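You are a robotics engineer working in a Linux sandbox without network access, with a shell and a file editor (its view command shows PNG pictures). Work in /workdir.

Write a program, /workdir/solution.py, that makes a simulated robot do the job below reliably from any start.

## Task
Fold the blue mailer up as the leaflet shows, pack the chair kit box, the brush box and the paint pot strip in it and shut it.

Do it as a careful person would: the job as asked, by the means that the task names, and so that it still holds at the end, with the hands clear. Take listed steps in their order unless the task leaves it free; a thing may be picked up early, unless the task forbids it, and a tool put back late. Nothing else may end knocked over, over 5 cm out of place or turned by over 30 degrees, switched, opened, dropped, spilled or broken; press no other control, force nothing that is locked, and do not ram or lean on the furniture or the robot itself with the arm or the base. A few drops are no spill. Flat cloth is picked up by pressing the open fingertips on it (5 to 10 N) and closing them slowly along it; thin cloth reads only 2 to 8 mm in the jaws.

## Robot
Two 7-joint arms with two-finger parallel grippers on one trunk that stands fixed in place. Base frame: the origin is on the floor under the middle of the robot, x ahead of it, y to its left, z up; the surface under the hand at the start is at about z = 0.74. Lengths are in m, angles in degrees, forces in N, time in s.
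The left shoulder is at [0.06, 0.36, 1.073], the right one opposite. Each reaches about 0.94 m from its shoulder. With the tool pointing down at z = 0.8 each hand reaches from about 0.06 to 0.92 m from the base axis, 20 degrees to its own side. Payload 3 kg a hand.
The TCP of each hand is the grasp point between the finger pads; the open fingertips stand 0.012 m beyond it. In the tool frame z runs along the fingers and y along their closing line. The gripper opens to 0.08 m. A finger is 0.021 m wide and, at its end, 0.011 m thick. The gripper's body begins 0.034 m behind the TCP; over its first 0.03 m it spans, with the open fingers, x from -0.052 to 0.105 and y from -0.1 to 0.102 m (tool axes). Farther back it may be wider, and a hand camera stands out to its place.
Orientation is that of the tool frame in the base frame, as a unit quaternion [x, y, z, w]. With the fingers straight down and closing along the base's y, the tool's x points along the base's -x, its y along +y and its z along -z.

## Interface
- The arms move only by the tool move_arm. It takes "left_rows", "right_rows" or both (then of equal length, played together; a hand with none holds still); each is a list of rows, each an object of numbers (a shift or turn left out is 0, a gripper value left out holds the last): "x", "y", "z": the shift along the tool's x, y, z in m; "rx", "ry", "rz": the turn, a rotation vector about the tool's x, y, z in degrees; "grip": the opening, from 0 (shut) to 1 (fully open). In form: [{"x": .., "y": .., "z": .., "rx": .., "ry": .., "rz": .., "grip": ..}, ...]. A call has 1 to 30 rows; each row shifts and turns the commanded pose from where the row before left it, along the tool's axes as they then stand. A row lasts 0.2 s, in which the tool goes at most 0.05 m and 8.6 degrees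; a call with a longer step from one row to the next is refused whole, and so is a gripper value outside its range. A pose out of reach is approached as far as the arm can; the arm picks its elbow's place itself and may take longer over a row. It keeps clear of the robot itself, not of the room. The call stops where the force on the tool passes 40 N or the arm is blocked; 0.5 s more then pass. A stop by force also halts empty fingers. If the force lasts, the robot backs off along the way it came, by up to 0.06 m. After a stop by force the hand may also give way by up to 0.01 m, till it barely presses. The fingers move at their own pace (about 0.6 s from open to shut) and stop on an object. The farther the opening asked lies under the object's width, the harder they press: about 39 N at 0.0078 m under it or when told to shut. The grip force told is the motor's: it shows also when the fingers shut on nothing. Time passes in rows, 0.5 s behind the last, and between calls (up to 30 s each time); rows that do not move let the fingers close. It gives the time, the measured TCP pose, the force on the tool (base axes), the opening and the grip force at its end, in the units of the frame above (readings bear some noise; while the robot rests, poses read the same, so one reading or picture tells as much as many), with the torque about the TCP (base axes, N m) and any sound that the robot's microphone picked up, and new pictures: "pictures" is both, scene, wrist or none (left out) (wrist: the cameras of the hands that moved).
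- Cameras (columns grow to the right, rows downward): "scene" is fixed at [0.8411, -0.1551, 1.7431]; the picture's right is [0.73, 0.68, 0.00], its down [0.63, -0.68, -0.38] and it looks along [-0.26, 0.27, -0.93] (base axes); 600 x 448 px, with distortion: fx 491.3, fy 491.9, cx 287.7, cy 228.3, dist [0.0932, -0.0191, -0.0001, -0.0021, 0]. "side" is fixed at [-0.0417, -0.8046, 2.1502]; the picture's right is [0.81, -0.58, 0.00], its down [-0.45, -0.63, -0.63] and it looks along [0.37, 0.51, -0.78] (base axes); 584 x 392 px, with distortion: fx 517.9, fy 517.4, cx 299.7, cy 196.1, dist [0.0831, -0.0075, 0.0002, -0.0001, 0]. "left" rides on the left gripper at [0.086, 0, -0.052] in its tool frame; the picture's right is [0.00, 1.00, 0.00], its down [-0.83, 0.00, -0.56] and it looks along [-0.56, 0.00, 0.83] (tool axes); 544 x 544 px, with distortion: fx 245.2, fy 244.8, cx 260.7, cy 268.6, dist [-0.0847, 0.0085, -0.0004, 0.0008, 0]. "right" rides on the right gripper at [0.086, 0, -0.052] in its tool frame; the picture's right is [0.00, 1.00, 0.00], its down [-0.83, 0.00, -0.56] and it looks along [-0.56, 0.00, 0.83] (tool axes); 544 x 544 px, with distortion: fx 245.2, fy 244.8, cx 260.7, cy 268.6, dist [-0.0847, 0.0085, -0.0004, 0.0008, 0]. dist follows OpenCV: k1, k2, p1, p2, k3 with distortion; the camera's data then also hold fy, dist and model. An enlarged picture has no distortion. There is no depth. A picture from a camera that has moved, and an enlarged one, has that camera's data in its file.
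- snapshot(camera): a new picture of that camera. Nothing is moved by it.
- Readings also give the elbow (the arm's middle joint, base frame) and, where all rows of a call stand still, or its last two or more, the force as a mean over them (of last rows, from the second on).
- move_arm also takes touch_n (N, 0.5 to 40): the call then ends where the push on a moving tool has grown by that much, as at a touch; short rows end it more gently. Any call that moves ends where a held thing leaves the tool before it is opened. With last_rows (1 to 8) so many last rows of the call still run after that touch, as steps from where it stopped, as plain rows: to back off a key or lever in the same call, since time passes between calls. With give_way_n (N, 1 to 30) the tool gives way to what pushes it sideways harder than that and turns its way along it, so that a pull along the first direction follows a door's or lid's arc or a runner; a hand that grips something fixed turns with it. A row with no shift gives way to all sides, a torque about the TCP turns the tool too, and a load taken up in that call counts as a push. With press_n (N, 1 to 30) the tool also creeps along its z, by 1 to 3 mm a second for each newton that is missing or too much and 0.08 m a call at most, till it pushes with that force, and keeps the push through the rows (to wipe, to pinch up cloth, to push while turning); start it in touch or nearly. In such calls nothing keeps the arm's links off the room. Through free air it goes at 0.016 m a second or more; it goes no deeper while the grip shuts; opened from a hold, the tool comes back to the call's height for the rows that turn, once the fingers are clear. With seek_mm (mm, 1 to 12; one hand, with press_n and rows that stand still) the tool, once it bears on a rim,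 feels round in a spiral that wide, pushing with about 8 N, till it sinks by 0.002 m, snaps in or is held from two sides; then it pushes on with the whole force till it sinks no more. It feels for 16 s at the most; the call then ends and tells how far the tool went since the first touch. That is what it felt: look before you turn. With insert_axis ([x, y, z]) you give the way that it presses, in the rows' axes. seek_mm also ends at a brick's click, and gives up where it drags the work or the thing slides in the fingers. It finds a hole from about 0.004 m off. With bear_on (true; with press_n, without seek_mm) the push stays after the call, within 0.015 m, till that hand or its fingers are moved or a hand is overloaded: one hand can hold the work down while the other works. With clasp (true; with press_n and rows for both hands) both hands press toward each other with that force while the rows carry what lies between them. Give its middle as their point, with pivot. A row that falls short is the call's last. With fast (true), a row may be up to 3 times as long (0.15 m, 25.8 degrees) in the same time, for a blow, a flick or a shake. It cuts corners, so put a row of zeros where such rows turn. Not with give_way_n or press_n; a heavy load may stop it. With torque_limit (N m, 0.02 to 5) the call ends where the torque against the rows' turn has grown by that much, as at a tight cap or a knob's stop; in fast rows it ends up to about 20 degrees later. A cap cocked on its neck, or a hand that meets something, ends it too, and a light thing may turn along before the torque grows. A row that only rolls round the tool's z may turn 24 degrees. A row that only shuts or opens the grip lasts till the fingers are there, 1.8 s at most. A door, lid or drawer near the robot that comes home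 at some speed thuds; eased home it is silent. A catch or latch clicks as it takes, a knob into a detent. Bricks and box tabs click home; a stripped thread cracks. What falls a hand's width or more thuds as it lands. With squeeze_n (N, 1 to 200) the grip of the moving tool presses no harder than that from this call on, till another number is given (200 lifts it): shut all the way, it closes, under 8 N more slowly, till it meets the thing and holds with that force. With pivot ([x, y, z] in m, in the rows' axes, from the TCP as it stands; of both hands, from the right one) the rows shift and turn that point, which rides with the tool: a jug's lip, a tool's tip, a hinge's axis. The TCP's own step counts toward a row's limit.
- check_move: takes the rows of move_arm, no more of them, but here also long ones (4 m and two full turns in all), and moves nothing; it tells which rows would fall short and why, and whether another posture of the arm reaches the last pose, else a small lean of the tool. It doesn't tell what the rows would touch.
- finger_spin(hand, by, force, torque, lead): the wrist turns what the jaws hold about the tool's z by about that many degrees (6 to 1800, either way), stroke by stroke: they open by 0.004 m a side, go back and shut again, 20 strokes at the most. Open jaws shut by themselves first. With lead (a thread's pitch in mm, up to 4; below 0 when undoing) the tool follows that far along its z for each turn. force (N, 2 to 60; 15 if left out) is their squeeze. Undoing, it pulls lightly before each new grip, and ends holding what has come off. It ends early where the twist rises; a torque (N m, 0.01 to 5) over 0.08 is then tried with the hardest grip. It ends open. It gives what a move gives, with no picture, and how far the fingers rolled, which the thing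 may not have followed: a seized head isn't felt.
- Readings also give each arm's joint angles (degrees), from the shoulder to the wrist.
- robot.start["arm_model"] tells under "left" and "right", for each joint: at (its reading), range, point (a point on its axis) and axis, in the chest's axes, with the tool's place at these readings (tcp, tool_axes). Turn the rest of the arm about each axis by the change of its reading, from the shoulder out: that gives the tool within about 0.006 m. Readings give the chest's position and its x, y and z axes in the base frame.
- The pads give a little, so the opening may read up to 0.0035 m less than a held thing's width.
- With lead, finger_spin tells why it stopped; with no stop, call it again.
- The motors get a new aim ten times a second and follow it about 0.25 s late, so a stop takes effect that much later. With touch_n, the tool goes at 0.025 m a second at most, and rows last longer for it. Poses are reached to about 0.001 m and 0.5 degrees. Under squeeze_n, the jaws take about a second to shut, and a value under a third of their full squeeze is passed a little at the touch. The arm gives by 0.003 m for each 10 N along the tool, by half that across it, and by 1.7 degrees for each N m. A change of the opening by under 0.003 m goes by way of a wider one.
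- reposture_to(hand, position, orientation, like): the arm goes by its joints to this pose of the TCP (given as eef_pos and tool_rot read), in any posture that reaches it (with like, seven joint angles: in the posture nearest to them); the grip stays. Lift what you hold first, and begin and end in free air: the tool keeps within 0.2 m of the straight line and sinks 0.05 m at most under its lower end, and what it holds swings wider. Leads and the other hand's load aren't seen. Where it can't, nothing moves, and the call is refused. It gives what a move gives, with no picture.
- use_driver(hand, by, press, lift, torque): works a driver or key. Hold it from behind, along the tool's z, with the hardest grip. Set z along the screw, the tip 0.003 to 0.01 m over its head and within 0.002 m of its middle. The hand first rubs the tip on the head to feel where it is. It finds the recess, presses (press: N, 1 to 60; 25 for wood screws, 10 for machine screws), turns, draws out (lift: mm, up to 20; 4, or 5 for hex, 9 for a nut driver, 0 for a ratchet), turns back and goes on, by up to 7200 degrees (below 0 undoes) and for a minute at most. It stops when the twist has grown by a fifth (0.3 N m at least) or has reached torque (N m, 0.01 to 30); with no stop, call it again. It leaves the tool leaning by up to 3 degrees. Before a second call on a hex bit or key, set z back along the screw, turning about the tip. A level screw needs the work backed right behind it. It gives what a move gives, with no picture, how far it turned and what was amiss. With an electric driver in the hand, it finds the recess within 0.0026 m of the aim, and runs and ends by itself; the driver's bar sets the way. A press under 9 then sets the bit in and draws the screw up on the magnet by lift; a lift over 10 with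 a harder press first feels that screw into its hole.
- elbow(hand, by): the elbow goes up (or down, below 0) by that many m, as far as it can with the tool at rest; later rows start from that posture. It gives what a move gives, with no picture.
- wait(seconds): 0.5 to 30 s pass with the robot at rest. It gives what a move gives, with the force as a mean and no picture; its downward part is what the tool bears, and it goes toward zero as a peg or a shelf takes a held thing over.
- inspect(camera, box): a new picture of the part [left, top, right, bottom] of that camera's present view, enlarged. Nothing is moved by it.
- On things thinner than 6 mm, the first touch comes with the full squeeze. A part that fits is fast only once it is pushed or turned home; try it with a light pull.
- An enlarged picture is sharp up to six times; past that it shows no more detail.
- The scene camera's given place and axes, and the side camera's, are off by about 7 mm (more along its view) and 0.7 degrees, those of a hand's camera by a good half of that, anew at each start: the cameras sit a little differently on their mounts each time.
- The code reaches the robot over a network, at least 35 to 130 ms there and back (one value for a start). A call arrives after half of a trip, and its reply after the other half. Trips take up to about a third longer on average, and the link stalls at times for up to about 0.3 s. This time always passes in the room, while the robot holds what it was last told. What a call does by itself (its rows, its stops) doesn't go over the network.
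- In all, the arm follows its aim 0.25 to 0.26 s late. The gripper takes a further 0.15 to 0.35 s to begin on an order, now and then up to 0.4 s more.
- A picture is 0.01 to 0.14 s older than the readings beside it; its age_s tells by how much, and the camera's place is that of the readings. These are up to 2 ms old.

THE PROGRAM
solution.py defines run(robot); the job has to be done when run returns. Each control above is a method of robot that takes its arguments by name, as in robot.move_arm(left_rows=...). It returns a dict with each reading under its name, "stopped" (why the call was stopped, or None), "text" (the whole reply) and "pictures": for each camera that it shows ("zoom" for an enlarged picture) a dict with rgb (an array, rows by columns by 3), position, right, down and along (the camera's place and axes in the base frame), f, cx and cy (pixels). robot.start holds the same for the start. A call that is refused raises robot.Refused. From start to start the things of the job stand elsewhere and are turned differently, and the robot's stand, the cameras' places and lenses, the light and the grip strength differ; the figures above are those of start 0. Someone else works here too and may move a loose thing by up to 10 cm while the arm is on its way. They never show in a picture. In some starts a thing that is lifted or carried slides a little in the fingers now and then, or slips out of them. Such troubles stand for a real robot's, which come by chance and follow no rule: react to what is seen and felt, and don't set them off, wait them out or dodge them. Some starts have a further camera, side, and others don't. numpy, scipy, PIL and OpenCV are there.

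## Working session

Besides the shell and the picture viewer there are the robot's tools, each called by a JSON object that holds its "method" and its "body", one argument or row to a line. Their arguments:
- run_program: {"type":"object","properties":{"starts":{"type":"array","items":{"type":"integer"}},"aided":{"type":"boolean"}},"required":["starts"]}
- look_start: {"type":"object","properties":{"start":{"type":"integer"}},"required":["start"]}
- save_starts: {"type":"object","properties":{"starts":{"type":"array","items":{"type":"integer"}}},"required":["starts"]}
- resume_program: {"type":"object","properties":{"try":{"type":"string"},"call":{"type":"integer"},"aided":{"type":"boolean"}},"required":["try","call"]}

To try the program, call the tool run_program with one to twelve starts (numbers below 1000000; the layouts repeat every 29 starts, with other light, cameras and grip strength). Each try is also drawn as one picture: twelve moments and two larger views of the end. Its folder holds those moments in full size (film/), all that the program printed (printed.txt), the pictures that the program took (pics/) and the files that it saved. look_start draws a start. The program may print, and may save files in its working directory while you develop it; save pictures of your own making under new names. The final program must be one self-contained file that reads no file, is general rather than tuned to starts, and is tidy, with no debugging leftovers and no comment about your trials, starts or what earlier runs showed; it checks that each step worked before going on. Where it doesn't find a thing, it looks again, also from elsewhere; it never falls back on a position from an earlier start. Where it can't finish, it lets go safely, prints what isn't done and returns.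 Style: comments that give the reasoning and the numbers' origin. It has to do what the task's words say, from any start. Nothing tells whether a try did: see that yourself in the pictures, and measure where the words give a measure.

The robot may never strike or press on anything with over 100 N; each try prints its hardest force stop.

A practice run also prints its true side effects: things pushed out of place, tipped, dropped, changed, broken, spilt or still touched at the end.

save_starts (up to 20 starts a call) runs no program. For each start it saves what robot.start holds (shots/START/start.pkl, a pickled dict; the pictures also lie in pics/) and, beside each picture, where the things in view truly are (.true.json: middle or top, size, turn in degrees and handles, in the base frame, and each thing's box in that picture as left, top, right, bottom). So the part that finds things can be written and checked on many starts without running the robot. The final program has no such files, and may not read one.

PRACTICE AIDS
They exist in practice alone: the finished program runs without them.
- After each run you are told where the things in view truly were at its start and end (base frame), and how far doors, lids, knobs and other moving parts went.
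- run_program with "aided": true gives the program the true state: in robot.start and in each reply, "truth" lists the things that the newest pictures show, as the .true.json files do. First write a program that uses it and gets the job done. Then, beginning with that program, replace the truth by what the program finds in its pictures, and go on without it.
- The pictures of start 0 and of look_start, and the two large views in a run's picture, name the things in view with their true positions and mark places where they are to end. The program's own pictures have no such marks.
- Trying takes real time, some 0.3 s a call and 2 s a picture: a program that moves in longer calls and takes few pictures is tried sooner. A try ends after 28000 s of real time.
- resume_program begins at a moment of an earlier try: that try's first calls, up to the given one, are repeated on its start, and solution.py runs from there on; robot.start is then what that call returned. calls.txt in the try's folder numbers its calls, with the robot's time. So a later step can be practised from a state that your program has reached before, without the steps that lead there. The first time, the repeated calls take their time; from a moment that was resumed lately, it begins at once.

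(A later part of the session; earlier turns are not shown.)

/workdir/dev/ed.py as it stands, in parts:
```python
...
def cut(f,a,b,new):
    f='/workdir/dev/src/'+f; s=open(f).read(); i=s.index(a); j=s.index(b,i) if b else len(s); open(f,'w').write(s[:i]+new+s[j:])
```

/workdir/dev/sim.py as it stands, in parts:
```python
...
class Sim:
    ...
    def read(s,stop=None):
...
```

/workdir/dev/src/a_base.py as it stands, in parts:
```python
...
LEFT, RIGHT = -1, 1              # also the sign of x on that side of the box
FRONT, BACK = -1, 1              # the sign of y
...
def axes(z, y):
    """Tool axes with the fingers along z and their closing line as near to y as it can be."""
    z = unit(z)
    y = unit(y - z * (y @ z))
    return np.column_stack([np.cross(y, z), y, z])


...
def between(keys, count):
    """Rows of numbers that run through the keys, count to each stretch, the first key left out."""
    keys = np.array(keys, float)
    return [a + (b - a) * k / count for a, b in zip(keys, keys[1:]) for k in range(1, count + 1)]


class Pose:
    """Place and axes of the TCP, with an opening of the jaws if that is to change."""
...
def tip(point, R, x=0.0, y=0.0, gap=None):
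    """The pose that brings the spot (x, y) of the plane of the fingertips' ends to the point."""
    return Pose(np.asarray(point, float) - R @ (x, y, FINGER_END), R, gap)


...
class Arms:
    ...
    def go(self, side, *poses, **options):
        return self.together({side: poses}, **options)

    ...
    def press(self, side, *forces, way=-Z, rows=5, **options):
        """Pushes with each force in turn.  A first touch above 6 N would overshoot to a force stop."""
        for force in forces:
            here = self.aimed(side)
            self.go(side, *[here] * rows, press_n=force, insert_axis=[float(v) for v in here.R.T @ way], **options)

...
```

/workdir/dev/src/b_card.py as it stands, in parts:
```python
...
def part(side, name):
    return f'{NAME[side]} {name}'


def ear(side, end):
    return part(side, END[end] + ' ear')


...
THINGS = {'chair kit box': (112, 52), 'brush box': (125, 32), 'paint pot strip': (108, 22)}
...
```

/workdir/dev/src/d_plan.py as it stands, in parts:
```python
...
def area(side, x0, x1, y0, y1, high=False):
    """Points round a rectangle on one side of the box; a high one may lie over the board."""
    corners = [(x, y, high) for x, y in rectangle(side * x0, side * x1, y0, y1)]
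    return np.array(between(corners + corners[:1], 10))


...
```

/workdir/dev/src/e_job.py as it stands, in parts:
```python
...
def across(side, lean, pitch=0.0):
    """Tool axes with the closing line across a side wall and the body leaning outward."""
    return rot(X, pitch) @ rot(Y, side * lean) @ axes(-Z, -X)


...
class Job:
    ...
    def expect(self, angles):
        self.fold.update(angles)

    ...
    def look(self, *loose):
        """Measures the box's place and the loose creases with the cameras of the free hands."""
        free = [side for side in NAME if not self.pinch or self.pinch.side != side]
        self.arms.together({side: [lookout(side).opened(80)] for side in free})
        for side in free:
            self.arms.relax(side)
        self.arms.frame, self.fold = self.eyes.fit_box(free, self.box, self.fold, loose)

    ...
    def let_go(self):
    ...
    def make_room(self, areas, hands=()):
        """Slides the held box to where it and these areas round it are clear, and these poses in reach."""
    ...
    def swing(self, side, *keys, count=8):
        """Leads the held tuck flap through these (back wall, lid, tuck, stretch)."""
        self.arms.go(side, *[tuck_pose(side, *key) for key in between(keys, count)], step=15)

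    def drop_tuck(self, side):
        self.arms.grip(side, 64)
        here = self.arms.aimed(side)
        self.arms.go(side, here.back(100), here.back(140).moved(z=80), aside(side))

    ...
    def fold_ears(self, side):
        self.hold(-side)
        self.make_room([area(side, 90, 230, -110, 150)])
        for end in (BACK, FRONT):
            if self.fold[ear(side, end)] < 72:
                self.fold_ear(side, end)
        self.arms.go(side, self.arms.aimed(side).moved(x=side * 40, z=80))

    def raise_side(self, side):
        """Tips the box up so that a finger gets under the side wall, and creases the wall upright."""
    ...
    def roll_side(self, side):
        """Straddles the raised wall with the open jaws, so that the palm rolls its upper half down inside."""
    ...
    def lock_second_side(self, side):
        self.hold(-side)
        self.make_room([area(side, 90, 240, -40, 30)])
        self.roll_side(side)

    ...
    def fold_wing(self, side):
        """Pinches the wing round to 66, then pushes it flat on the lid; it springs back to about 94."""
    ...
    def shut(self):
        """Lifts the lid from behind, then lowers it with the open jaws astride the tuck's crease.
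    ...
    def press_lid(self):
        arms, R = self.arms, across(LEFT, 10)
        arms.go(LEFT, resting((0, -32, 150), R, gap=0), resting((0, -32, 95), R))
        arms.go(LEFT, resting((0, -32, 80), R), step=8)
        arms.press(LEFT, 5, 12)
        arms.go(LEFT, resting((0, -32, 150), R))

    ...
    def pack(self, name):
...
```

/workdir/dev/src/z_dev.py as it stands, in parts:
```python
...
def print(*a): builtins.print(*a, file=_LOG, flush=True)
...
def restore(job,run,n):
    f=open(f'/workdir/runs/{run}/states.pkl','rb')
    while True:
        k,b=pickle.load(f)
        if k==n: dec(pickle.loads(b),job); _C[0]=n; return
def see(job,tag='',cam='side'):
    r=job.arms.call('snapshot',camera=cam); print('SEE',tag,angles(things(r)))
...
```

```bash
cd /workdir; grep -n -A3 "keys = \[(200" runs/064_start54/solution.py runs/060_start25/solution.py | cut -c1-200; for r in 064_start35 064_start37 064_start40 064_start54; do tail -6 runs/$r/log.txt | cut -c1-200; done
```

```text
runs/064_start54/solution.py:1257:        keys = [(200, 85, 40, 56), (165, 62, 40, 56), (132, 50, 40, 56), (112, 50, 43, 54), (100, 51, 43, 54),
runs/064_start54/solution.py-1258-                (90, 52, 45, 54), (90, 52, 35, 50), (90, 50, 25, 44), (90, 45, 15, 38), (90.5, 36, 4, 36), (91, 29, 0, 33)]
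runs/064_start54/solution.py-1259-        arms.go(side, straddle(200, 140, 40, 56), straddle(*keys[0]), *[straddle(*key) for key in between(keys, 4)])
runs/064_start54/solution.py-1260-        arms.press(side, 6, 15)
--
runs/060_start25/solution.py:860:        keys = [(200, 85, 40, 56), (165, 55, 42, 56), (135, 32, 45, 56), (113, 44, 45, 54), (100, 50, 45, 54),
runs/060_start25/solution.py-861-                (90, 52, 45, 54), (90, 52, 35, 50), (90, 50, 25, 44), (90, 45, 15, 38), (90.5, 36, 4, 36), (91, 29, 0, 33)]
runs/060_start25/solution.py-862-        arms.go(side, straddle(200, 140, 40, 56), straddle(*keys[0]), *[straddle(*key) for key in between(keys, 4)])
runs/060_start25/solution.py-863-        arms.press(side, 6, 15)
LOOK 11 fit_box: BW=90 FW=82 LFE=-8 L=-25 RBE=85 RIW=15 TF=78 | 489 208 -90.0
#138 roll_side R[95.4,-3.5,89.2] F[21,-6,28] g53.9 q[19,36,31,116,75,12,-31]
#139 roll_side R[95.9,-3.4,91.6] F[4,-3,6] g53.9 q[19,36,31,116,74,13,-30]
  !! stopped in row 3 (right hand): the force on the tool passed its limit at 44 N (the readings are from after the stop); the commanded pose is now the measured one
FAIL Trouble('stopped in row 3 (right hand): the force on the tool passed its limit at 44 N (the readings are from after the stop); the commanded pose is now the measured one') [('work', 1450), ('lock
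END BW=92 FW=82 L=-29 RBE=88 RFE=85 RIW=13 ROW=57 RWT=83 TF=79 | 491 218 -90.0
LOOK 11 fit_box: BW=90 FW=82 LFE=-8 L=-30 RBE=85 RIW=16 TF=82 | 498 117 -78.0
#135 roll_side R[94.1,-1.8,90.3] F[20,-7,28] g53.8 q[-12,41,48,124,36,18,-19]
#136 roll_side R[94.9,-0.5,92.5] F[3,-2,6] g54.2 q[-12,40,48,124,36,19,-19]
  !! stopped in row 2 (right hand): the force on the tool passed its limit at 42 N (the readings are from after the stop); the commanded pose is now the measured one
FAIL Trouble('stopped in row 2 (right hand): the force on the tool passed its limit at 42 N (the readings are from after the stop); the commanded pose is now the measured one') [('work', 1450), ('lock
END BW=92 FW=82 L=-34 RBE=88 RFE=86 RIW=14 ROW=58 RWT=81 TF=85 | 498 127 -78.0
LOOK 15 fit_box: BW=89 FW=82 LFE=-8 L=-26 RBE=84 RIW=16 TF=79 | 554 128 -90.0
#158 roll_side R[95.6,-2.7,87.7] F[20,-8,25] g54.1 q[14,34,24,116,70,23,-33]
#159 roll_side R[78.0,-0.3,82.0] F[2,0,6] g38.6 q[45,34,-6,112,30,28,15]
  !! stopped in row 17 (right hand): the force on the tool passed its limit at 45 N (the readings are from after the stop); the commanded pose is now the measured one
FAIL Trouble('stopped in row 17 (right hand): the force on the tool passed its limit at 45 N (the readings are from after the stop); the commanded pose is now the measured one') [('work', 1450), ('loc
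END BW=92 FW=82 L=-30 RBE=88 RFE=94 ROW=63 RWT=103 TF=80 | 557 140 -90.0
LOOK 13 fit_box: BW=89 FW=82 LFE=-8 L=-30 RBE=84 RIW=18 TF=83 | 524 120 -90.0
#137 roll_side R[94.9,-1.9,89.1] F[22,-5,28] g54.1 q[9,32,30,122,74,20,-37]
#138 roll_side R[94.9,-1.1,91.6] F[5,-3,5] g56.8 q[9,32,30,122,74,20,-36]
  !! stopped in row 3 (right hand): the force on the tool passed its limit at 46 N (the readings are from after the stop); the commanded pose is now the measured one
FAIL Trouble('stopped in row 3 (right hand): the force on the tool passed its limit at 46 N (the readings are from after the stop); the commanded pose is now the measured one') [('work', 1450), ('lock
END BW=91 FW=82 L=-34 RBE=88 RFE=86 RIW=15 ROW=56 RWT=84 TF=85 | 525 132 -90.0 tilt 2
```

```bash
cd /workdir
cat > dev/src/m.py <<'E'
def MAIN(job):
    restore(job,'065_start54',125)
    arms=job.arms; side=RIGHT
    see(job,'start')
    def straddle(x, z, lean, gap):       # (x, z) is the end of the outer pad
        return tip((side * x, -4, z), across(side, lean), y=-side * gap / 2, gap=gap)
    keys = [(215, 52, 45, 56), (182, 56, 45, 56), (155, 67, 45, 56), (125, 69, 45, 56), (100, 63, 45, 55),
                (90, 52, 45, 54), (90, 52, 35, 50), (90, 50, 25, 44), (90, 45, 15, 38), (90.5, 36, 4, 36), (91, 29, 0, 33)]
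    arms.go(side, straddle(225, 140, 45, 56), straddle(*keys[0])); see(job,'0')
    for k in range(1,11):
        B=between(keys[k-1:k+1],4)
        arms.go(side,*[straddle(*key) for key in B]); see(job,k); 
E
dev/build truth m.py
```

```text
(no output)
```

{"method": "resume_program", "body": {
  "try": "065_start54",
  "call": 125,
  "aided": true
}}

```text
start 54: the program ran to its end; ended at 265 s after 24 calls; force stops 0; side effects: mailer flap is still touched; mailer right side is still touched; mailer right inner is still touched; picture: runs/067_start54/film.png
truly, at the start (base frame, m): blue mailer middle [0.596, 0.073, 0.741], turned -99.0 degrees; chair kit box middle [0.525, -0.408, 0.76], turned -6.0 degrees; blue mailer inside top [0.6, 0.073, 0.743], turned -99.0 degrees; brush box middle [0.534, -0.324, 0.76], turned -6.0 degrees; paint pot strip middle [0.542, -0.249, 0.76], turned -6.0 degrees; blue mailer front wall middle [0.512, 0.086, 0.741], turned to 0.0 degrees (shut 90.0, open 0.0); blue mailer right front ear middle [0.497, -0.021, 0.741], turned to -0.0 degrees (shut 90.0, open 0.0); blue mailer right outer wall middle [0.578, -0.047, 0.741], turned to -0.0 degrees (shut 90.0, open 0.0); packing board middle [0.534, -0.324, 0.746], turned -6.0 degrees; blue mailer right wall top middle [0.572, -0.084, 0.741], turned to -0.0 degrees (shut 90.0, open 0.0); blue mailer left front ear middle [0.529, 0.192, 0.741], turned to -0.0 degrees (shut 90.0, open 0.0); blue mailer right inner wall middle [0.567, -0.119, 0.741], turned to -0.0 degrees (shut 90.0, open 0.0); blue mailer back wall middle [0.68, 0.061, 0.741], turned to -0.0 degrees (shut 90.0, open 0.0); blue mailer right back ear middle [0.662, -0.045, 0.741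], turned to 0.0 degrees (shut 90.0, open 0.0); blue mailer left outer wall middle [0.614, 0.194, 0.741], turned to -0.0 degrees (shut 90.0, open 0.0); blue mailer left wall top middle [0.619, 0.231, 0.741], turned to -0.0 degrees (shut 90.0, open 0.0)
truly, at the end (base frame, m): blue mailer middle [0.526, 0.115, 0.742], turned -90.0 degrees; chair kit box middle [0.525, -0.408, 0.76], turned -6.0 degrees; blue mailer inside top [0.53, 0.115, 0.743], turned -90.0 degrees; brush box middle [0.534, -0.324, 0.76], turned -6.0 degrees; paint pot strip middle [0.542, -0.249, 0.76], turned -6.0 degrees; blue mailer right inner wall middle [0.526, 0.049, 0.781], turned to 63.1 degrees (shut 90.0, open 0.0); blue mailer right outer wall middle [0.526, 0.026, 0.775], turned to 88.9 degrees (shut 90.0, open 0.0); blue mailer right wall top middle [0.526, 0.029, 0.809], turned to 87.3 degrees (shut 90.0, open 0.0); blue mailer right front ear middle [0.493, 0.03, 0.776], turned to 89.2 degrees (shut 90.0, open 0.0); blue mailer right back ear middle [0.554, 0.03, 0.773], turned to 89.4 degrees (shut 90.0, open 0.0); blue mailer tuck flap middle [0.601, 0.116, 0.914], turned to 81.3 degrees (shut 90.0, open 0.0); blue mailer left lid wing middle [0.599, 0.217, 0.852], turned to 1.1 degrees (shut 90.0, open 0.0); blue mailer front wall middle [0.47, 0.115, 0.774], turned to 82.4 degrees (shut 90.0, open 0.0); blue mailer back wall middle [0.576, 0.116, 0.775], turned to 91.1 degrees (shut 90.0, open 0.0); blue mailer lid middle [0.6, 0.116, 0.852], turned to -30.6 degrees (shut 90.0, open 0.0); blue mailer right lid wing middle [0.601, 0.014, 0.851], turned to -1.3 degrees (shut 90.0, open 0.0)
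truly, parts that move: blue mailer front wall turns from 90 (shut) to 0 (open) degrees: 0 at the start, 0 to 82.4 on the way, 82.4 at the end; blue mailer right front ear turns from 90 (shut) to 0 (open) degrees: -0 at the start, -0 to 93.2 on the way, 89.2 at the end; blue mailer right outer wall turns from 90 (shut) to 0 (open) degrees: -0 at the start, -0 to 90.4 on the way, 88.9 at the end; blue mailer right wall top turns from 90 (shut) to 0 (open) degrees: -0 at the start, -0 to 87.3 on the way, 87.3 at the end; blue mailer left front ear turns from 90 (shut) to 0 (open) degrees: -0 at the start, -7.5 to -0 on the way, -7.5 at the end; blue mailer right inner wall turns from 90 (shut) to 0 (open) degrees: -0 at the start, -0 to 63.1 on the way, 63.1 at the end; blue mailer back wall turns from 90 (shut) to 0 (open) degrees: -0 at the start, -0 to 92.6 on the way, 91.1 at the end; blue mailer right back ear turns from 90 (shut) to 0 (open) degrees: 0 at the start, 0 to 90.1 on the way, 89.4 at the end
```

```bash
cd /workdir; cut -c1-200 runs/067_start54/log.txt
```

```text
SEE start BW=92 FW=82 LFE=-8 L=-31 RBE=87 RIW=15 TF=81 | 527 115 -90.0
#127  R[203.3,-5.3,81.3] F[0,0,1] g55.9 q[3,26,21,131,79,34,-51]
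SEE 0 BW=92 L=-32 RBE=87 RFE=83 RIW=15 ROW=40 RWT=35 TF=81 | 527 115 -90.0
#129  R[171.5,-3.4,85.2] F[0,2,0] g55.9 q[6,27,22,128,80,31,-49]
SEE 1 BW=92 L=-32 RBE=88 RFE=83 RIW=15 ROW=44 RWT=37 TF=82 | 527 115 -90.0
#131  R[143.8,-3.8,94.4] F[0,1,0] g55.9 q[8,27,23,127,80,30,-46]
SEE 2 BW=93 L=-32 RBE=88 RFE=83 RIW=15 ROW=57 RWT=39 TF=82 | 527 115 -90.0
#133  R[113.9,-4.7,97.0] F[1,0,1] g55.9 q[10,28,24,124,81,27,-45]
SEE 3 BW=92 FW=82 L=-32 RBE=89 RFE=85 RIW=16 ROW=69 RWT=42 TF=82 | 527 115 -90.0
#135  R[89.2,-4.1,91.1] F[0,-1,0] g55.1 q[12,31,25,121,82,24,-44]
SEE 4 BW=92 FW=81 L=-32 RBE=89 RFE=87 RIW=18 ROW=81 RWT=44 TF=82 | 526 116 -90.0
#137  R[79.8,-3.7,79.8] F[1,0,0] g54.3 q[13,34,25,120,82,24,-44]
SEE 5 BW=92 FW=81 L=-32 RBE=90 RFE=89 RIW=18 ROW=90 RWT=46 TF=81 | 526 116 -90.0
#139  R[76.0,-4.0,76.2] F[0,0,1] g50.2 q[22,33,19,120,68,19,-27]
SEE 6 BW=92 FW=81 L=-31 RBE=90 RFE=90 RIW=22 ROW=90 RWT=56 TF=81 | 526 116 -90.0
#141  R[75.1,-3.8,70.7] F[-1,1,2] g45.4 q[33,32,8,119,50,19,-7]
SEE 7 BW=92 FW=81 L=-31 RBE=90 RFE=90 RIW=26 ROW=90 RWT=68 TF=81 | 526 116 -90.0
#143  R[77.2,-3.7,60.6] F[3,0,-2] g30.3 q[44,33,-3,118,36,22,10]
SEE 8 BW=91 FW=82 L=-30 RBE=90 RFE=93 RIW=50 ROW=90 RWT=83 TF=81 | 526 117 -90.0
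#145  R[73.8,-3.7,48.9] F[0,0,3] g35.1 q[55,37,-14,114,23,29,24]
SEE 9 BW=91 FW=82 L=-30 RBE=89 RFE=90 RIW=56 ROW=89 RWT=86 TF=81 | 526 116 -90.0
#147  R[74.6,-3.8,40.6] F[0,0,0] g34.0 q[58,39,-16,112,19,32,28]
SEE 10 BW=91 FW=82 L=-31 RBE=89 RFE=89 RIW=63 ROW=89 RWT=87 TF=81 | 526 115 -90.0
END BW=91 FW=82 L=-31 RBE=89 RFE=89 RIW=63 ROW=89 RWT=87 TF=81 | 526 115 -90.0
```

```bash
cd /workdir; python3 - <<'E'
exec(open('/workdir/dev/ed.py').read())
import inspect
print(open('/workdir/dev/ed.py').read())
E
```

```text
def sub(f,a,b,n=1):
    f='/workdir/dev/src/'+f; s=open(f).read(); assert s.count(a)>=1,(f,a); open(f,'w').write(s.replace(a,b) if n==0 else s.replace(a,b,n))
def cut(f,a,b,new):
    f='/workdir/dev/src/'+f; s=open(f).read(); i=s.index(a); j=s.index(b,i) if b else len(s); open(f,'w').write(s[:i]+new+s[j:])
```

```bash
cd /workdir; python3 - <<'E'
exec(open('/workdir/dev/ed.py').read())
cut('e_job.py',"        keys = [(200, 85, 40, 56)","        arms.press(side, 6, 15)\n","""        # The inner finger sticks to the card, so it first swings on an arc about the wall's foot.
        keys = [(215, 52, 45, 56), (182, 56, 45, 56), (155, 67, 45, 56), (125, 69, 45, 56), (100, 63, 45, 55),
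                (90, 52, 45, 54), (90, 52, 35, 50), (90, 50, 25, 44), (90, 45, 15, 38), (90.5, 36, 4, 36), (91, 29, 0, 33)]
        arms.go(side, straddle(225, 140, 45, 56), straddle(*keys[0]), *[straddle(*key) for key in between(keys, 4)])
""")
E
cat > dev/src/m.py <<'E'
def MAIN(self):
    restore(self,'065_start54',125); side=RIGHT
    self.roll_side(side)
    self.swing(-side, (97, -35, 80, 0), (86, -42, 45, 0))
    self.drop_tuck(-side)
    self.expect({'back wall': 88, 'lid': -49, 'tuck flap': 46})
    self.look('back wall', 'lid')
    self.fold_ears(LEFT)
    self.look(ear(LEFT, BACK), ear(LEFT, FRONT))
    self.raise_side(LEFT)
    self.look()
    self.lock_second_side(LEFT)
    self.look()
    for side in (LEFT, RIGHT):
        self.fold_wing(side)
        self.look(part(side, 'lid wing'))
    self.make_room([area(LEFT, 90, 300, 0, 240)], [(RIGHT, Pose((0, 0, 46), axes(-Z, Y)))])
    self.let_go()
    self.look()
    for name in THINGS:
        self.pack(name)
    self.look()
    self.shut()
    self.look()
    self.press_lid()
    self.look()
E
dev/build truth m.py
```

```text
(no output)
```

{"method": "resume_program", "body": {
  "try": "065_start54",
  "call": 125,
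  "aided": true
}}

```text
start 54: the program ran to its end; ended at 297 s after 28 calls; force stops 0; side effects: mailer front is still touched; picture: runs/068_start54/film.png
truly, at the start (base frame, m): blue mailer middle [0.596, 0.073, 0.741], turned -99.0 degrees; chair kit box middle [0.525, -0.408, 0.76], turned -6.0 degrees; blue mailer inside top [0.6, 0.073, 0.743], turned -99.0 degrees; brush box middle [0.534, -0.324, 0.76], turned -6.0 degrees; paint pot strip middle [0.542, -0.249, 0.76], turned -6.0 degrees; blue mailer front wall middle [0.512, 0.086, 0.741], turned to 0.0 degrees (shut 90.0, open 0.0); blue mailer right front ear middle [0.497, -0.021, 0.741], turned to -0.0 degrees (shut 90.0, open 0.0); blue mailer right outer wall middle [0.578, -0.047, 0.741], turned to -0.0 degrees (shut 90.0, open 0.0); packing board middle [0.534, -0.324, 0.746], turned -6.0 degrees; blue mailer right wall top middle [0.572, -0.084, 0.741], turned to -0.0 degrees (shut 90.0, open 0.0); blue mailer left front ear middle [0.529, 0.192, 0.741], turned to -0.0 degrees (shut 90.0, open 0.0); blue mailer right inner wall middle [0.567, -0.119, 0.741], turned to -0.0 degrees (shut 90.0, open 0.0); blue mailer back wall middle [0.68, 0.061, 0.741], turned to -0.0 degrees (shut 90.0, open 0.0); blue mailer right back ear middle [0.662, -0.045, 0.741], turned to 0.0 degrees (shut 90.0, open 0.0); blue mailer left outer wall middle [0.614, 0.194, 0.741], turned to -0.0 degrees (shut 90.0, open 0.0); blue mailer left wall top middle [0.619, 0.231, 0.741], turned to -0.0 degrees (shut 90.0, open 0.0)
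truly, at the end (base frame, m): blue mailer middle [0.53, 0.113, 0.742], turned -90.0 degrees; chair kit box middle [0.525, -0.408, 0.76], turned -6.0 degrees; blue mailer inside top [0.534, 0.113, 0.743], turned -90.0 degrees; brush box middle [0.534, -0.324, 0.76], turned -6.0 degrees; paint pot strip middle [0.542, -0.249, 0.76], turned -6.0 degrees; blue mailer right front ear middle [0.501, 0.028, 0.773], turned to 89.5 degrees (shut 90.0, open 0.0); blue mailer right wall top middle [0.53, 0.028, 0.809], turned to 81.4 degrees (shut 90.0, open 0.0); blue mailer right inner wall middle [0.53, 0.032, 0.777], turned to 97.9 degrees (shut 90.0, open 0.0); blue mailer front wall middle [0.478, 0.113, 0.775], turned to 90.2 degrees (shut 90.0, open 0.0); blue mailer right outer wall middle [0.53, 0.025, 0.775], turned to 89.6 degrees (shut 90.0, open 0.0); blue mailer back wall middle [0.581, 0.114, 0.775], turned to 90.8 degrees (shut 90.0, open 0.0); blue mailer right lid wing middle [0.617, 0.012, 0.842], turned to -1.3 degrees (shut 90.0, open 0.0); blue mailer lid middle [0.616, 0.114, 0.843], turned to -47.3 degrees (shut 90.0, open 0.0); blue mailer left front ear middle [0.475, 0.221, 0.774], turned to -7.5 degrees (shut 90.0, open 0.0); blue mailer left outer wall middle [0.529, 0.235, 0.742], turned to 0.1 degrees (shut 90.0, open 0.0); blue mailer left back ear middle [0.581, 0.221, 0.774], turned to -0.0 degrees (shut 90.0, open 0.0)
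truly, parts that move: blue mailer front wall turns from 90 (shut) to 0 (open) degrees: 0 at the start, 0 to 90.2 on the way, 90.2 at the end; blue mailer right front ear turns from 90 (shut) to 0 (open) degrees: -0 at the start, -0 to 91.3 on the way, 89.5 at the end; blue mailer right outer wall turns from 90 (shut) to 0 (open) degrees: -0 at the start, -0 to 90.4 on the way, 89.6 at the end; blue mailer right wall top turns from 90 (shut) to 0 (open) degrees: -0 at the start, -0 to 83 on the way, 81.4 at the end; blue mailer left front ear turns from 90 (shut) to 0 (open) degrees: -0 at the start, -7.5 to -0 on the way, -7.5 at the end; blue mailer right inner wall turns from 90 (shut) to 0 (open) degrees: -0 at the start, -0 to 111 on the way, 97.9 at the end; blue mailer back wall turns from 90 (shut) to 0 (open) degrees: -0 at the start, -0 to 92 on the way, 90.8 at the end; blue mailer right back ear turns from 90 (shut) to 0 (open) degrees: 0 at the start, 0 to 90 on the way, 89.5 at the end
```

```bash
cd /workdir; cut -c1-170 runs/068_start54/log.txt | sed -E 's/ q\[.*//'
```

```text
#126 roll_side R[90.4,-4.2,91.4] F[0,0,1] g55.1
#127 roll_side R[75.2,-3.7,41.8] F[2,2,2] g31.7
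#128 roll_side R[75.4,-3.9,36.7] F[0,0,5] g32.7
#129 roll_side R[74.8,-3.6,34.8] F[0,-3,14] g32.7
#130 roll_side R[76.9,-4.1,37.3] F[0,0,0] g27.2
#131 roll_side R[80.0,-5.0,37.7] F[0,0,1] g21.6
#132 roll_side R[83.4,-4.7,38.9] F[0,0,1] g15.3
#133 roll_side R[85.3,-3.8,38.5] F[0,2,1] g9.9
#134 roll_side R[85.4,-4.1,38.5] F[1,-1,1] g8.8
#135 roll_side R[85.5,-4.2,38.5] F[1,-1,0] g9.0
#136 roll_side R[85.3,-4.1,38.2] F[3,-3,6] g9.0
#137 roll_side R[85.0,-3.8,35.6] F[3,-4,13] g9.7
  !! heard: click
#138 roll_side R[84.7,-3.4,34.3] F[7,-8,28] g9.8
#139 roll_side R[85.3,-3.5,36.4] F[1,-1,2] g27.6
#140 roll_side R[116.6,-8.3,176.0] F[0,0,0] g27.6
#141 swing L[-59.0,128.4,185.1] F[0,0,-1] g2.1
#142 drop_tuck L[-58.9,128.6,184.9] F[0,0,0] g63.5
#143 drop_tuck L[-241.1,-20.2,229.4] F[0,0,0] g63.5
#144 look L[-140.5,-21.6,295.9] F[0,0,0] g79.5
LOOK 1 fit_box: LFE=-8 L=-48 RBE=90 RFE=89 RIW=98 ROW=90 RWT=82 TF=45 | 530 113 -90.0
#147 hold R[79.7,-60.7,92.5] F[0,0,0] g48.1
#148 hold R[57.8,-57.6,58.3] F[1,0,0] g48.1
#149 hold R[57.9,-58.0,57.9] F[1,0,0] g2.5
#150 hold R[57.5,-51.6,59.4] F[1,0,1] g2.5
#151 bear_down R[57.1,-51.6,58.3] F[-1,1,3] g2.5
#152 bear_down R[57.0,-51.3,58.3] F[-1,0,11] g2.5
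FAIL TypeError("'NoneType' object is not subscriptable") [('fold_ears', 1215), ('make_room', 1069), ('best_place', 854), ('cost', 845), ('clearance', 671)]
END BW=91 FW=90 LFE=-8 L=-47 RFE=90 RIW=98 ROW=90 RWT=81 | 530 113 -90.0
```

```bash
cd /workdir; cat dev/src/c_vision.py dev/src/c_eyes.py
```

```text
# ------------------------------------------------------------------------------------ seeing

CAMERA_AT, CAMERA_ALONG = np.array([86.0, 0.0, -52.0]), unit((-0.563, 0.0, 0.826))     # in the tool frame
SIZE = 680           # of a picture once its lens distortion is taken out
BLUE = 0.22          # (b - r) / (b + r) is about 0.45 on the card and under 0.1 on table, board and hands


def camera_pose(eye, target):
    """The hand's pose for a level picture from the eye toward the target, the fingers hanging down."""
    along = unit(target - eye)
    R = axes(along, np.cross(Z, along)) @ axes(CAMERA_ALONG, Y).T
    return Pose(eye - R @ CAMERA_AT, R)


def viewpoint(side, target, azimuth, distance, height):
    """A camera pose round the target, drawn toward the shoulder as far as the arm's reach needs."""
    for pull in range(0, 400, 15):
        eye = target + (*(distance * np.array(cs(azimuth))), height)
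        eye[:2] += pull * unit(SHOULDER[side] - eye[:2])
        pose = camera_pose(eye, target + 0.25 * height * Z)
        if np.linalg.norm(pose.back(WRIST).p[:2] - SHOULDER[side]) < REACH - 40:
            break
    return pose


def arm_balls(arms, side, own):
    """Balls (x, y, z, radius) that cover the fingers, and of the other arm all up to its elbow."""
    hand, gap = arms.measured(side), arms.gap(side)
    balls = [(0, way * (gap / 2 + y), z, r) for way in (-1, 1) for y, z, r in ((5, 3, 15), (9, -12, 15), (15, -27, 17))]
    if not own:
        balls += [(0, y, -62, 42) for y in (-70, -35, 0, 35, 70)] + [(0, 0, z, 58) for z in (-95, -145, -200)]
        balls += [(60, 0, -80, 30), (95, 0, -62, 30)]
    balls = [(*(hand.p + hand.R @ ball[:3]), ball[3]) for ball in balls]
    elbow = 1000 * np.array(arms.reading[NAME[side] + '_elbow'])
    return balls + ([] if own else [(*p, 80) for p in np.linspace(hand.back(WRIST).p, elbow, 7)])


def sample(image, pixels, border=0.0):
    return ndimage.map_coordinates(image, [pixels[..., 1], pixels[..., 0]], order=1, cval=border)


class View:
    """A hand camera's picture, straightened and with the table's colour taken for white."""

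    def __init__(self, picture, side, mounts, balls):
        self.side, self.mounts, self.f = side, mounts, picture['f']
        self.given = 1000 * np.array(picture['position']), np.array([picture[k] for k in ('right', 'down', 'along')])
        lens = np.array([[self.f, 0, picture['cx']], [0, picture.get('fy', self.f), picture['cy']], [0, 0, 1]])
        plain = np.array([[self.f, 0, SIZE / 2], [0, self.f, SIZE / 2], [0, 0, 1]])
        maps = cv2.initUndistortRectifyMap(lens, np.array(picture.get('dist', [0.0] * 5)), None, plain,
                                           (SIZE, SIZE), cv2.CV_32FC1)
        rgb = np.asarray(picture['rgb'], np.float32)
        seen = cv2.erode(cv2.remap(np.ones(rgb.shape[:2], np.uint8), *maps, cv2.INTER_NEAREST), np.ones((7, 7)))
        seen[int(SIZE / 2 + 0.68 * self.f):] = 0         # the hand's own body
        for *centre, radius in balls:
            p = self.local(np.array(centre))
            if p[2] > max(0.5 * radius, 0.4 * np.linalg.norm(p)):
                cv2.circle(seen, tuple(map(int, self.project(np.array(centre)))),
                           int(self.f * radius * np.linalg.norm(p) / p[2] ** 2), 0, -1)
        self.seen = seen.astype(np.float32)
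        rgb = cv2.GaussianBlur(cv2.remap(rgb, *maps, cv2.INTER_CUBIC), (0, 0), 0.6).clip(0)
        pixels = rgb[seen > 0]
        pixels = pixels[(pixels.max(1) < 250) & (pixels.min(1) > 0.7 * pixels.max(1))]
        self.rgb = rgb / np.median(pixels[pixels.min(1) >= np.median(pixels.min(1))], axis=0)
        self.chroma = self.rgb[..., 2] - self.rgb[..., 0]
        self.blue = self.chroma / (self.rgb[..., 2] + self.rgb[..., 0] + 0.06)
        self.red = (self.rgb[..., 0] > 1.8 * self.rgb[..., 1:].max(2) + 0.05).astype(np.float32)

    def camera(self, mount=None):
        """Place and axes (as rows), put right by the error of the mount: a shift and a turn."""
        mount = self.mounts[self.side] if mount is None else mount
        place, rows = self.given
        return place + mount[:3] @ rows, cv2.Rodrigues(np.radians(mount[3:]))[0] @ rows

    def local(self, points, mount=None):
        place, rows = self.camera(mount)
        return (points - place) @ rows.T

    def project(self, points, mount=None):
        p = self.local(points, mount)
        return SIZE / 2 + self.f * p[..., :2] / np.maximum(p[..., 2:], 1.0)

    def flatten(self, image, xs, ys, z):
        """The image laid out on the level z over the table, x down the rows and y along them."""
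        pixels = self.project(np.stack(np.meshgrid(xs, ys, [TABLE + z], indexing='ij'), -1)[:, :, 0])
        return cv2.remap(image, pixels.clip(-9, 2 * SIZE).astype(np.float32), None, cv2.INTER_LINEAR)


class Card:
    """The jointed model of the mailer.  A state is (x, y, yaw) and then each crease's angle."""

    def __init__(self):
        self.names = list(PANELS)
        self.corners = np.zeros((len(PANELS), 10, 3))
        self.walls = np.zeros((len(PANELS), 10, 3))      # each outline as half planes
        rim = []
        for k, (_, _, _, outline) in enumerate(PANELS.values()):
            outline = np.array(outline, float)
            self.corners[k, :, :2] = outline[np.minimum(np.arange(10), len(outline) - 1)]
            for j, (a, b) in enumerate(zip(outline, np.roll(outline, -1, axis=0))):
                out = unit((b[1] - a[1], a[0] - b[0]))
                out *= np.sign(out @ (a - outline.mean(0)))
                self.walls[k, j] = (*out, -out @ a)
                count = max(1, round(np.linalg.norm(b - a) / 6))
                rim += [(k, *(a + (b - a) * (i + 0.5) / count), 0, *out, 0) for i in range(count)]
        rim = np.array(rim)
        rim = rim[~((abs(rim[:, 1]) < 16) & (rim[:, 2] < -110))]         # the thumb notch
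        self.owner, self.rim, self.out = rim[:, 0].astype(int), rim[:, 1:4], rim[:, 4:]
        beyond = np.c_[(self.rim + 0.8 * self.out)[:, :2], np.ones(len(rim))]
        self.creased = ((self.walls @ beyond.T).max(1) <= 0).any(0)
        self.rim += self.creased[:, None] * self.out     # a fold bulges past its crease

    def panels(self, state):
        """Axes and origin of the flat blank's frame as each panel carries it."""
        Rs, origins = [rot(Z, state[2])], [np.array([state[0], state[1], TABLE + HALF_CARD])]
        for (parent, way, crease, _), angle in zip(list(PANELS.values())[1:], state[3:]):
            R, origin = Rs[self.names.index(parent)], origins[self.names.index(parent)]
            Rs.append(R @ cv2.Rodrigues(np.radians(angle) * np.array([way[1], -way[0], 0.0]))[0])
            origins.append(origin + (R - Rs[-1]) @ (crease * way))
        return np.array(Rs), np.array(origins)

    def points(self, panels, which, local):
        Rs, origins = panels
        return np.einsum('nij,nj->ni', Rs[self.owner[which]], local) + origins[self.owner[which]]

    def crossings(self, panels, eye, points):
        """For each panel and point, the share of the way at which the line of sight meets the panel."""
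        Rs, origins = panels
        start, way = np.einsum('kij,ki->kj', Rs, eye - origins), (points - eye) @ Rs
        share = -start[:, None, 2] / (way[..., 2] + 1e-9)
        spot = start[:, None] + share[..., None] * way
        spot[..., 2] = 1
        return np.where(((spot @ self.walls.transpose(0, 2, 1)).max(2) <= 0) & (share > 0), share, np.inf)

    def edges(self, view, state):
        """Rim points where blue should end in this view: at a brown cut edge, or before the background.

        Gives their numbers, their places on the panels, their pixels and the way out of the blue.
        """
        panels, eye, every = self.panels(state), view.camera()[0], np.arange(len(self.rim))
        Rs = panels[0][self.owner]
        to_eye = np.einsum('nij,ni->nj', Rs, eye - self.points(panels, every, self.rim))
        distance = np.linalg.norm(to_eye, axis=1)
        facing, cut = to_eye[:, 2] / distance, (to_eye * self.out).sum(1) / distance
        local = self.rim + np.sign(facing)[:, None] * HALF_CARD * Z
        points, past = self.points(panels, every, local), self.points(panels, every, local + 3 * self.out)
        before, behind = self.crossings(panels, eye, points), self.crossings(panels, eye, past)
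        before[self.owner, every] = behind[self.owner, every] = np.inf
        pixels = view.project(points)
        along = view.project(self.points(panels, every, local + np.cross(self.out, Z))) - pixels
        way = along[:, ::-1] * (1, -1) / (np.linalg.norm(along, axis=1)[:, None] + 1e-9)
        way *= np.sign(((view.project(past) - pixels) * way).sum(1))[:, None]
        good = (before.min(0) > 1 - 1 / distance) & (abs(facing) > 0.12) & (sample(view.seen, pixels) > 0.99)
        good &= np.isinf(behind.min(0)) | (~self.creased & (cut > 0.3) & (behind.min(0) > 1 + 4 / distance))
        return every[good], local[good], pixels[good], way[good]

    def cover(self, view, state):
        """The pixels that the card covers."""
        Rs, origins = self.panels(state)
        mask = np.zeros((SIZE, SIZE), np.uint8)
        for outline in view.project(self.corners @ Rs.transpose(0, 2, 1) + origins[:, None]):
            cv2.fillConvexPoly(mask, (outline.clip(-4000, 4000) * 8).astype(np.int32), 1, shift=3)
        return mask > 0


def find_edges(view, pixels, way, band):
    """How far along each way the blue ends, within the band; and whether it does."""
    steps = np.arange(-band - 2, band + 2.1, 0.5)
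    line = pixels[:, None] + steps[:, None] * way[:, None]
    chroma, blue, seen = (sample(image, line) for image in (view.chroma, view.blue, view.seen))
    drop = (chroma[:, 2:-6] - chroma[:, 6:-2]) / np.maximum(chroma[:, :-8], 0.08)
    fall = chroma[:, 2:-6] - chroma[:, 6:-2]
    peak = (fall >= chroma[:, 1:-7] - chroma[:, 5:-3]) & (fall > chroma[:, 3:-5] - chroma[:, 7:-1])
    edge = peak & (drop > 0.25) & (blue[:, :-8] > BLUE) & (seen[:, 8:] > 0.99)
    edge &= np.minimum(blue[:, 6:-2], blue[:, 8:]) < 0.7 * blue[:, :-8]
    nearest = np.where(edge, abs(steps[4:-4]), np.inf).argmin(1)
    rows = np.arange(len(pixels))
    a, b, c = (chroma[rows, nearest + 2 + k] - chroma[rows, nearest + 6 + k] for k in (-1, 0, 1))
    return steps[4 + nearest] + np.clip(0.25 * (c - a) / np.maximum(2 * b - a - c, 1e-9), -0.5, 0.5), edge.any(1)


class Eyes:
    """Finds things in the hand cameras' pictures."""

    XS, YS, CELL = np.arange(200.0, 1150.0, 4.0), np.arange(-700.0, 800.0, 4.0), 4.0     # the map of the table

    def __init__(self, arms):
        self.arms, self.card = arms, Card()
        self.mounts = {side: np.zeros(6) for side in NAME}
        self.distances = self.board = None

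    def shoot(self, sides):
        arms = self.arms
        return [View(arms.call('snapshot', camera=NAME[side])['pictures'][NAME[side]], side, self.mounts,
                     arm_balls(arms, side, True) + arm_balls(arms, -side, False)) for side in sides]

    # ------------------------------------------------------------------- fitting the model

    def matches(self, views, state, band):
        """For each view: rim points, their places, the way across the edge and where the edge was found."""
        found = []
        for view in views:
            which, local, pixels, way = self.card.edges(view, state)
            offset, ok = find_edges(view, pixels, way, band)
            found.append((which[ok], local[ok], way[ok], ((pixels * way).sum(1) + offset)[ok]))
        return found

    def misses(self, views, found, state, mounts):
        panels = self.card.panels(state)
        return np.concatenate([(view.project(self.card.points(panels, which, local), mounts[view.side]) * way).sum(1) - at
                               for view, (which, local, way, at) in zip(views, found)])

    def settle(self, views, state, prior, spread, bands, calibrate=False):
        """Gauss-Newton steps that lay the model's edges on the pictures', searching ever nearer.

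        Only numbers with a spread are moved.  With calibrate the cameras' mounts are fitted too.
        """
        count = len(state)
        guess = np.r_[state, self.mounts[LEFT], self.mounts[RIGHT]]
        prior = np.r_[prior, np.zeros(12)]
        spread = np.r_[spread, np.tile([3, 3, 3, 0.4, 0.4, 0.4], 2) * calibrate]     # as the robot's description says
        free = np.flatnonzero(spread)

        def misses(v):
            return self.misses(views, found, v[:count], {LEFT: v[count:count + 6], RIGHT: v[count + 6:]})

        for band in bands:
            found = self.matches(views, guess[:count], band)
            miss = misses(guess)
            slopes = np.array([(misses(guess + 0.1 * (np.arange(len(guess)) == k)) - miss) / 0.1 for k in free]).T
            step, noise = np.zeros(len(free)), band / 2
            for _ in range(3):       # strays are weighed down
                weight = 1 / (noise ** 2 + 4 * (miss + slopes @ step) ** 2)
                step = -np.linalg.solve(slopes.T @ (weight[:, None] * slopes) + np.diag(spread[free] ** -2.0),
                                        slopes.T @ (weight * miss) + (guess - prior)[free] / spread[free] ** 2)
            guess[free] += step
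            self.mounts.update({LEFT: guess[count:count + 6].copy(), RIGHT: guess[count + 6:].copy()})
        return guess[:count]

    def merit(self, views, state):
        """How well the state explains the pictures, and the share of its edges that are found."""
        merit, hits = 0.0, []
        for view in views:
            cover = self.card.cover(view, state)
            merit += (view.seen[cover] * np.sign(view.blue[cover] - BLUE)).sum() / 40
            _, _, pixels, way = self.card.edges(view, state)
            hits += list(find_edges(view, pixels, way, 1.5)[1])
        return merit + 2 * sum(hits) - len(hits), sum(hits) / max(len(hits), 40)

    # ----------------------------------------------------------------------- the flat blank

    def lay_out(self, views, images, z):
        """The mean of the images on the table's map, and where any view shows it."""
        seen = [view.flatten(view.seen, self.XS, self.YS, z) > 0.99 for view in views]
        total = sum(view.flatten(image, self.XS, self.YS, z) * s for view, image, s in zip(views, images, seen))
        return total / np.maximum(sum(seen), 1), sum(seen) > 0

    def search_blank(self, views):
        """Tries the blank's shape at every place and turn on the map."""
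        blue, _ = self.lay_out(views, [np.sign(view.blue - BLUE) for view in views], 3)
        best, half = (-np.inf,), 80
        blue = np.pad(blue.astype(np.float32), half)
        for yaw in range(0, 360, 4):
            shape = np.zeros((2 * half + 1,) * 2, np.uint8)
            for outline in (self.card.corners - MIDDLE) @ rot(Z, yaw).T / self.CELL + half:
                cv2.fillConvexPoly(shape, outline[:, 1::-1].round().astype(np.int32), 1)
            score = cv2.matchTemplate(blue, 2.0 * shape.astype(np.float32) - cv2.dilate(shape, np.ones((13, 13))), cv2.TM_CCORR)
            i, j = np.unravel_index(score.argmax(), score.shape)
            best = max(best, (score[i, j], self.XS[i], self.YS[j], yaw))
        return about_middle(*best[1:])

    def fit_blank(self, views, guess=None, calibrate=False):
        """The flat blank's frame, or None if the pictures do not all show it at one place."""
        spread = np.r_[50, 50, 20, np.zeros(len(FLAT))]
        for frame in ([guess] if guess else []) + [None]:
            frame = frame or self.search_blank(views)
            state = np.r_[frame.x, frame.y, frame.yaw, np.zeros(len(FLAT))]
            state = self.settle(views, state, state, spread, (12, 8, 6, 6, 4, 2, 1.5, 1.5), calibrate)
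            if min(self.merit([view], state)[1] for view in views) > 0.55:
                return Frame(state[0], state[1], wrap(state[2]))
        return None

    def look_round(self, frame, azimuths, heights):
        """Pictures of the blank from both hands."""
        middle = ROOM.local(frame.point(MIDDLE))
        self.arms.together({side: [viewpoint(side, middle, azimuth, 230, height).opened(80)]
                            for side, azimuth, height in zip(NAME, azimuths, heights)}, frame=ROOM)
        return self.shoot(NAME)

    def look_down(self, x):
        self.arms.together({side: [Pose((x, 30 - side * 200, 350), axes(-Z, Y), 80)] for side in NAME}, frame=ROOM)
        return self.shoot(NAME)

    def find_blank(self, guess):
        for azimuths in ((130, -130), (100, -150), (155, -100)):
            views = self.look_round(guess, azimuths, (300, 300))
            blank = self.fit_blank(views, guess)
            if blank:
                return blank
            guess = self.search_blank(self.look_down(520))
        raise Trouble('the blank is not to be seen')

    def blank_still_at(self, blank):
        views = self.shoot(NAME)
        state = np.r_[blank.x, blank.y, blank.yaw, np.zeros(len(FLAT))]
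        fit = self.settle(views, state, state, np.r_[20, 20, 10, np.zeros(len(FLAT))], (12, 8, 4, 3))
        return self.merit(views, fit)[1] > 0.4 and np.linalg.norm((fit - state)[:3] * (1, 1, 3)) < 6

    # --------------------------------------------------------------------------- the table

    def find_table_edge(self, views):
        """The x at which the bright table top begins: the farthest strong step that runs along y."""
        xs, ys, found = np.arange(250.0, 680.0), np.arange(-350.0, 550.0, 5.0), []
        for view in views:
            light = np.log(view.flatten(view.rgb.min(2), xs, ys, 0) + 0.05)
            plain = view.flatten(view.seen * (view.blue < BLUE), xs, ys, 0) > 0.99
            usable = plain[6:] & plain[:-6]
            step = ((light[6:] - light[:-6]).clip(-0.5, 0.5) * usable).sum(1) / np.maximum(usable.sum(1), 40)
            if step.max() > 0.2:
                last = np.flatnonzero(step > 0.5 * step.max())[-1]
                near = slice(max(last - 7, 0), last + 2)
                found.append(np.average(xs[3:-3][near], weights=step[near].clip(0) ** 2))
        return float(np.median(found)) if len(found) > 1 else None

    def find_obstacles(self, views, blank, edge):
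        """Maps whatever on the table is coloured or has sharp edges, apart from the blank."""
        busy = []
        for view in views:
            light = np.log(view.rgb.mean(2) + 0.05)
            busy.append(((ndimage.gaussian_gradient_magnitude(light, 1.0) > 0.03)
                         | (np.ptp(view.rgb, axis=2) > 0.2 * view.rgb.max(2))).astype(np.float32))
        share, _ = self.lay_out(views, busy, 0)
        taken = (share > 0.45) & (self.XS[:, None] > edge + 10)
        card = np.zeros(taken.shape, np.uint8)
        for outline in (blank.point(self.card.corners)[..., :2] - (self.XS[0], self.YS[0])) / self.CELL:
            cv2.fillConvexPoly(card, outline[:, ::-1].round().astype(np.int32), 1)
        taken &= ~ndimage.binary_dilation(card, iterations=4)
        blobs, count = ndimage.label(ndimage.binary_closing(taken, iterations=2))
        taken = (np.bincount(blobs.ravel()) > 40)[blobs] & (blobs > 0)
        taken = ndimage.binary_fill_holes(taken)
        # The board and its things, within 180 of the red box, are low enough for a hand's body to pass over.
        tall = taken & (np.hypot(self.XS[:, None] - self.board[0], self.YS - self.board[1]) > 180)
        self.distances = [self.CELL * (ndimage.distance_transform_edt(~cells) - ndimage.distance_transform_edt(cells))
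                          for cells in (taken, tall)]

    def clearance(self, points, tall=False):
        """How far these points are from the nearest obstacle, or the nearest tall one; below zero inside."""
        cells = np.moveaxis(points[..., :2] - (self.XS[0], self.YS[0]), -1, 0) / self.CELL
        return ndimage.map_coordinates(self.distances[tall], cells, order=1, mode='nearest')

    def find_board(self, views):
        """The middle of the red brush box, which lies between the other two things."""
        red, _ = self.lay_out(views, [view.red for view in views], BOARD_HEIGHT + THING_HEIGHT)
        blobs, count = ndimage.label(ndimage.binary_closing(red > 0.4, iterations=2))
        sizes = np.bincount(blobs.ravel(), minlength=2)[1:] * self.CELL ** 2 / np.prod(THINGS['brush box'])
        if not 0.4 < sizes[abs(sizes - 1).argmin()] < 2.5:
            return None
        i, j = np.argwhere(blobs == abs(sizes - 1).argmin() + 1).mean(0)
        return np.array([self.XS[0] + i * self.CELL, self.YS[0] + j * self.CELL, 0.0])

    def survey(self):
        """The table's edge and the blank's frame.  Three views a hand also tell how its camera sits."""
        for x in (500, 580, 440):
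            views = self.look_down(x)
            guess = self.search_blank(views)
            views += self.look_round(guess, (100, -150), (330, 270)) + self.look_round(guess, (155, -85), (270, 330))
            blank = self.fit_blank(views, guess, calibrate=True)
            edge = blank and self.find_table_edge(views)
            self.board = self.find_board(views)
            if edge and self.board is not None:
                self.find_obstacles(views, blank, edge)
                return edge, blank
            self.mounts.update({side: np.zeros(6) for side in NAME})
        raise Trouble('the blank, the brush box or the edge of the table is not to be seen')
```

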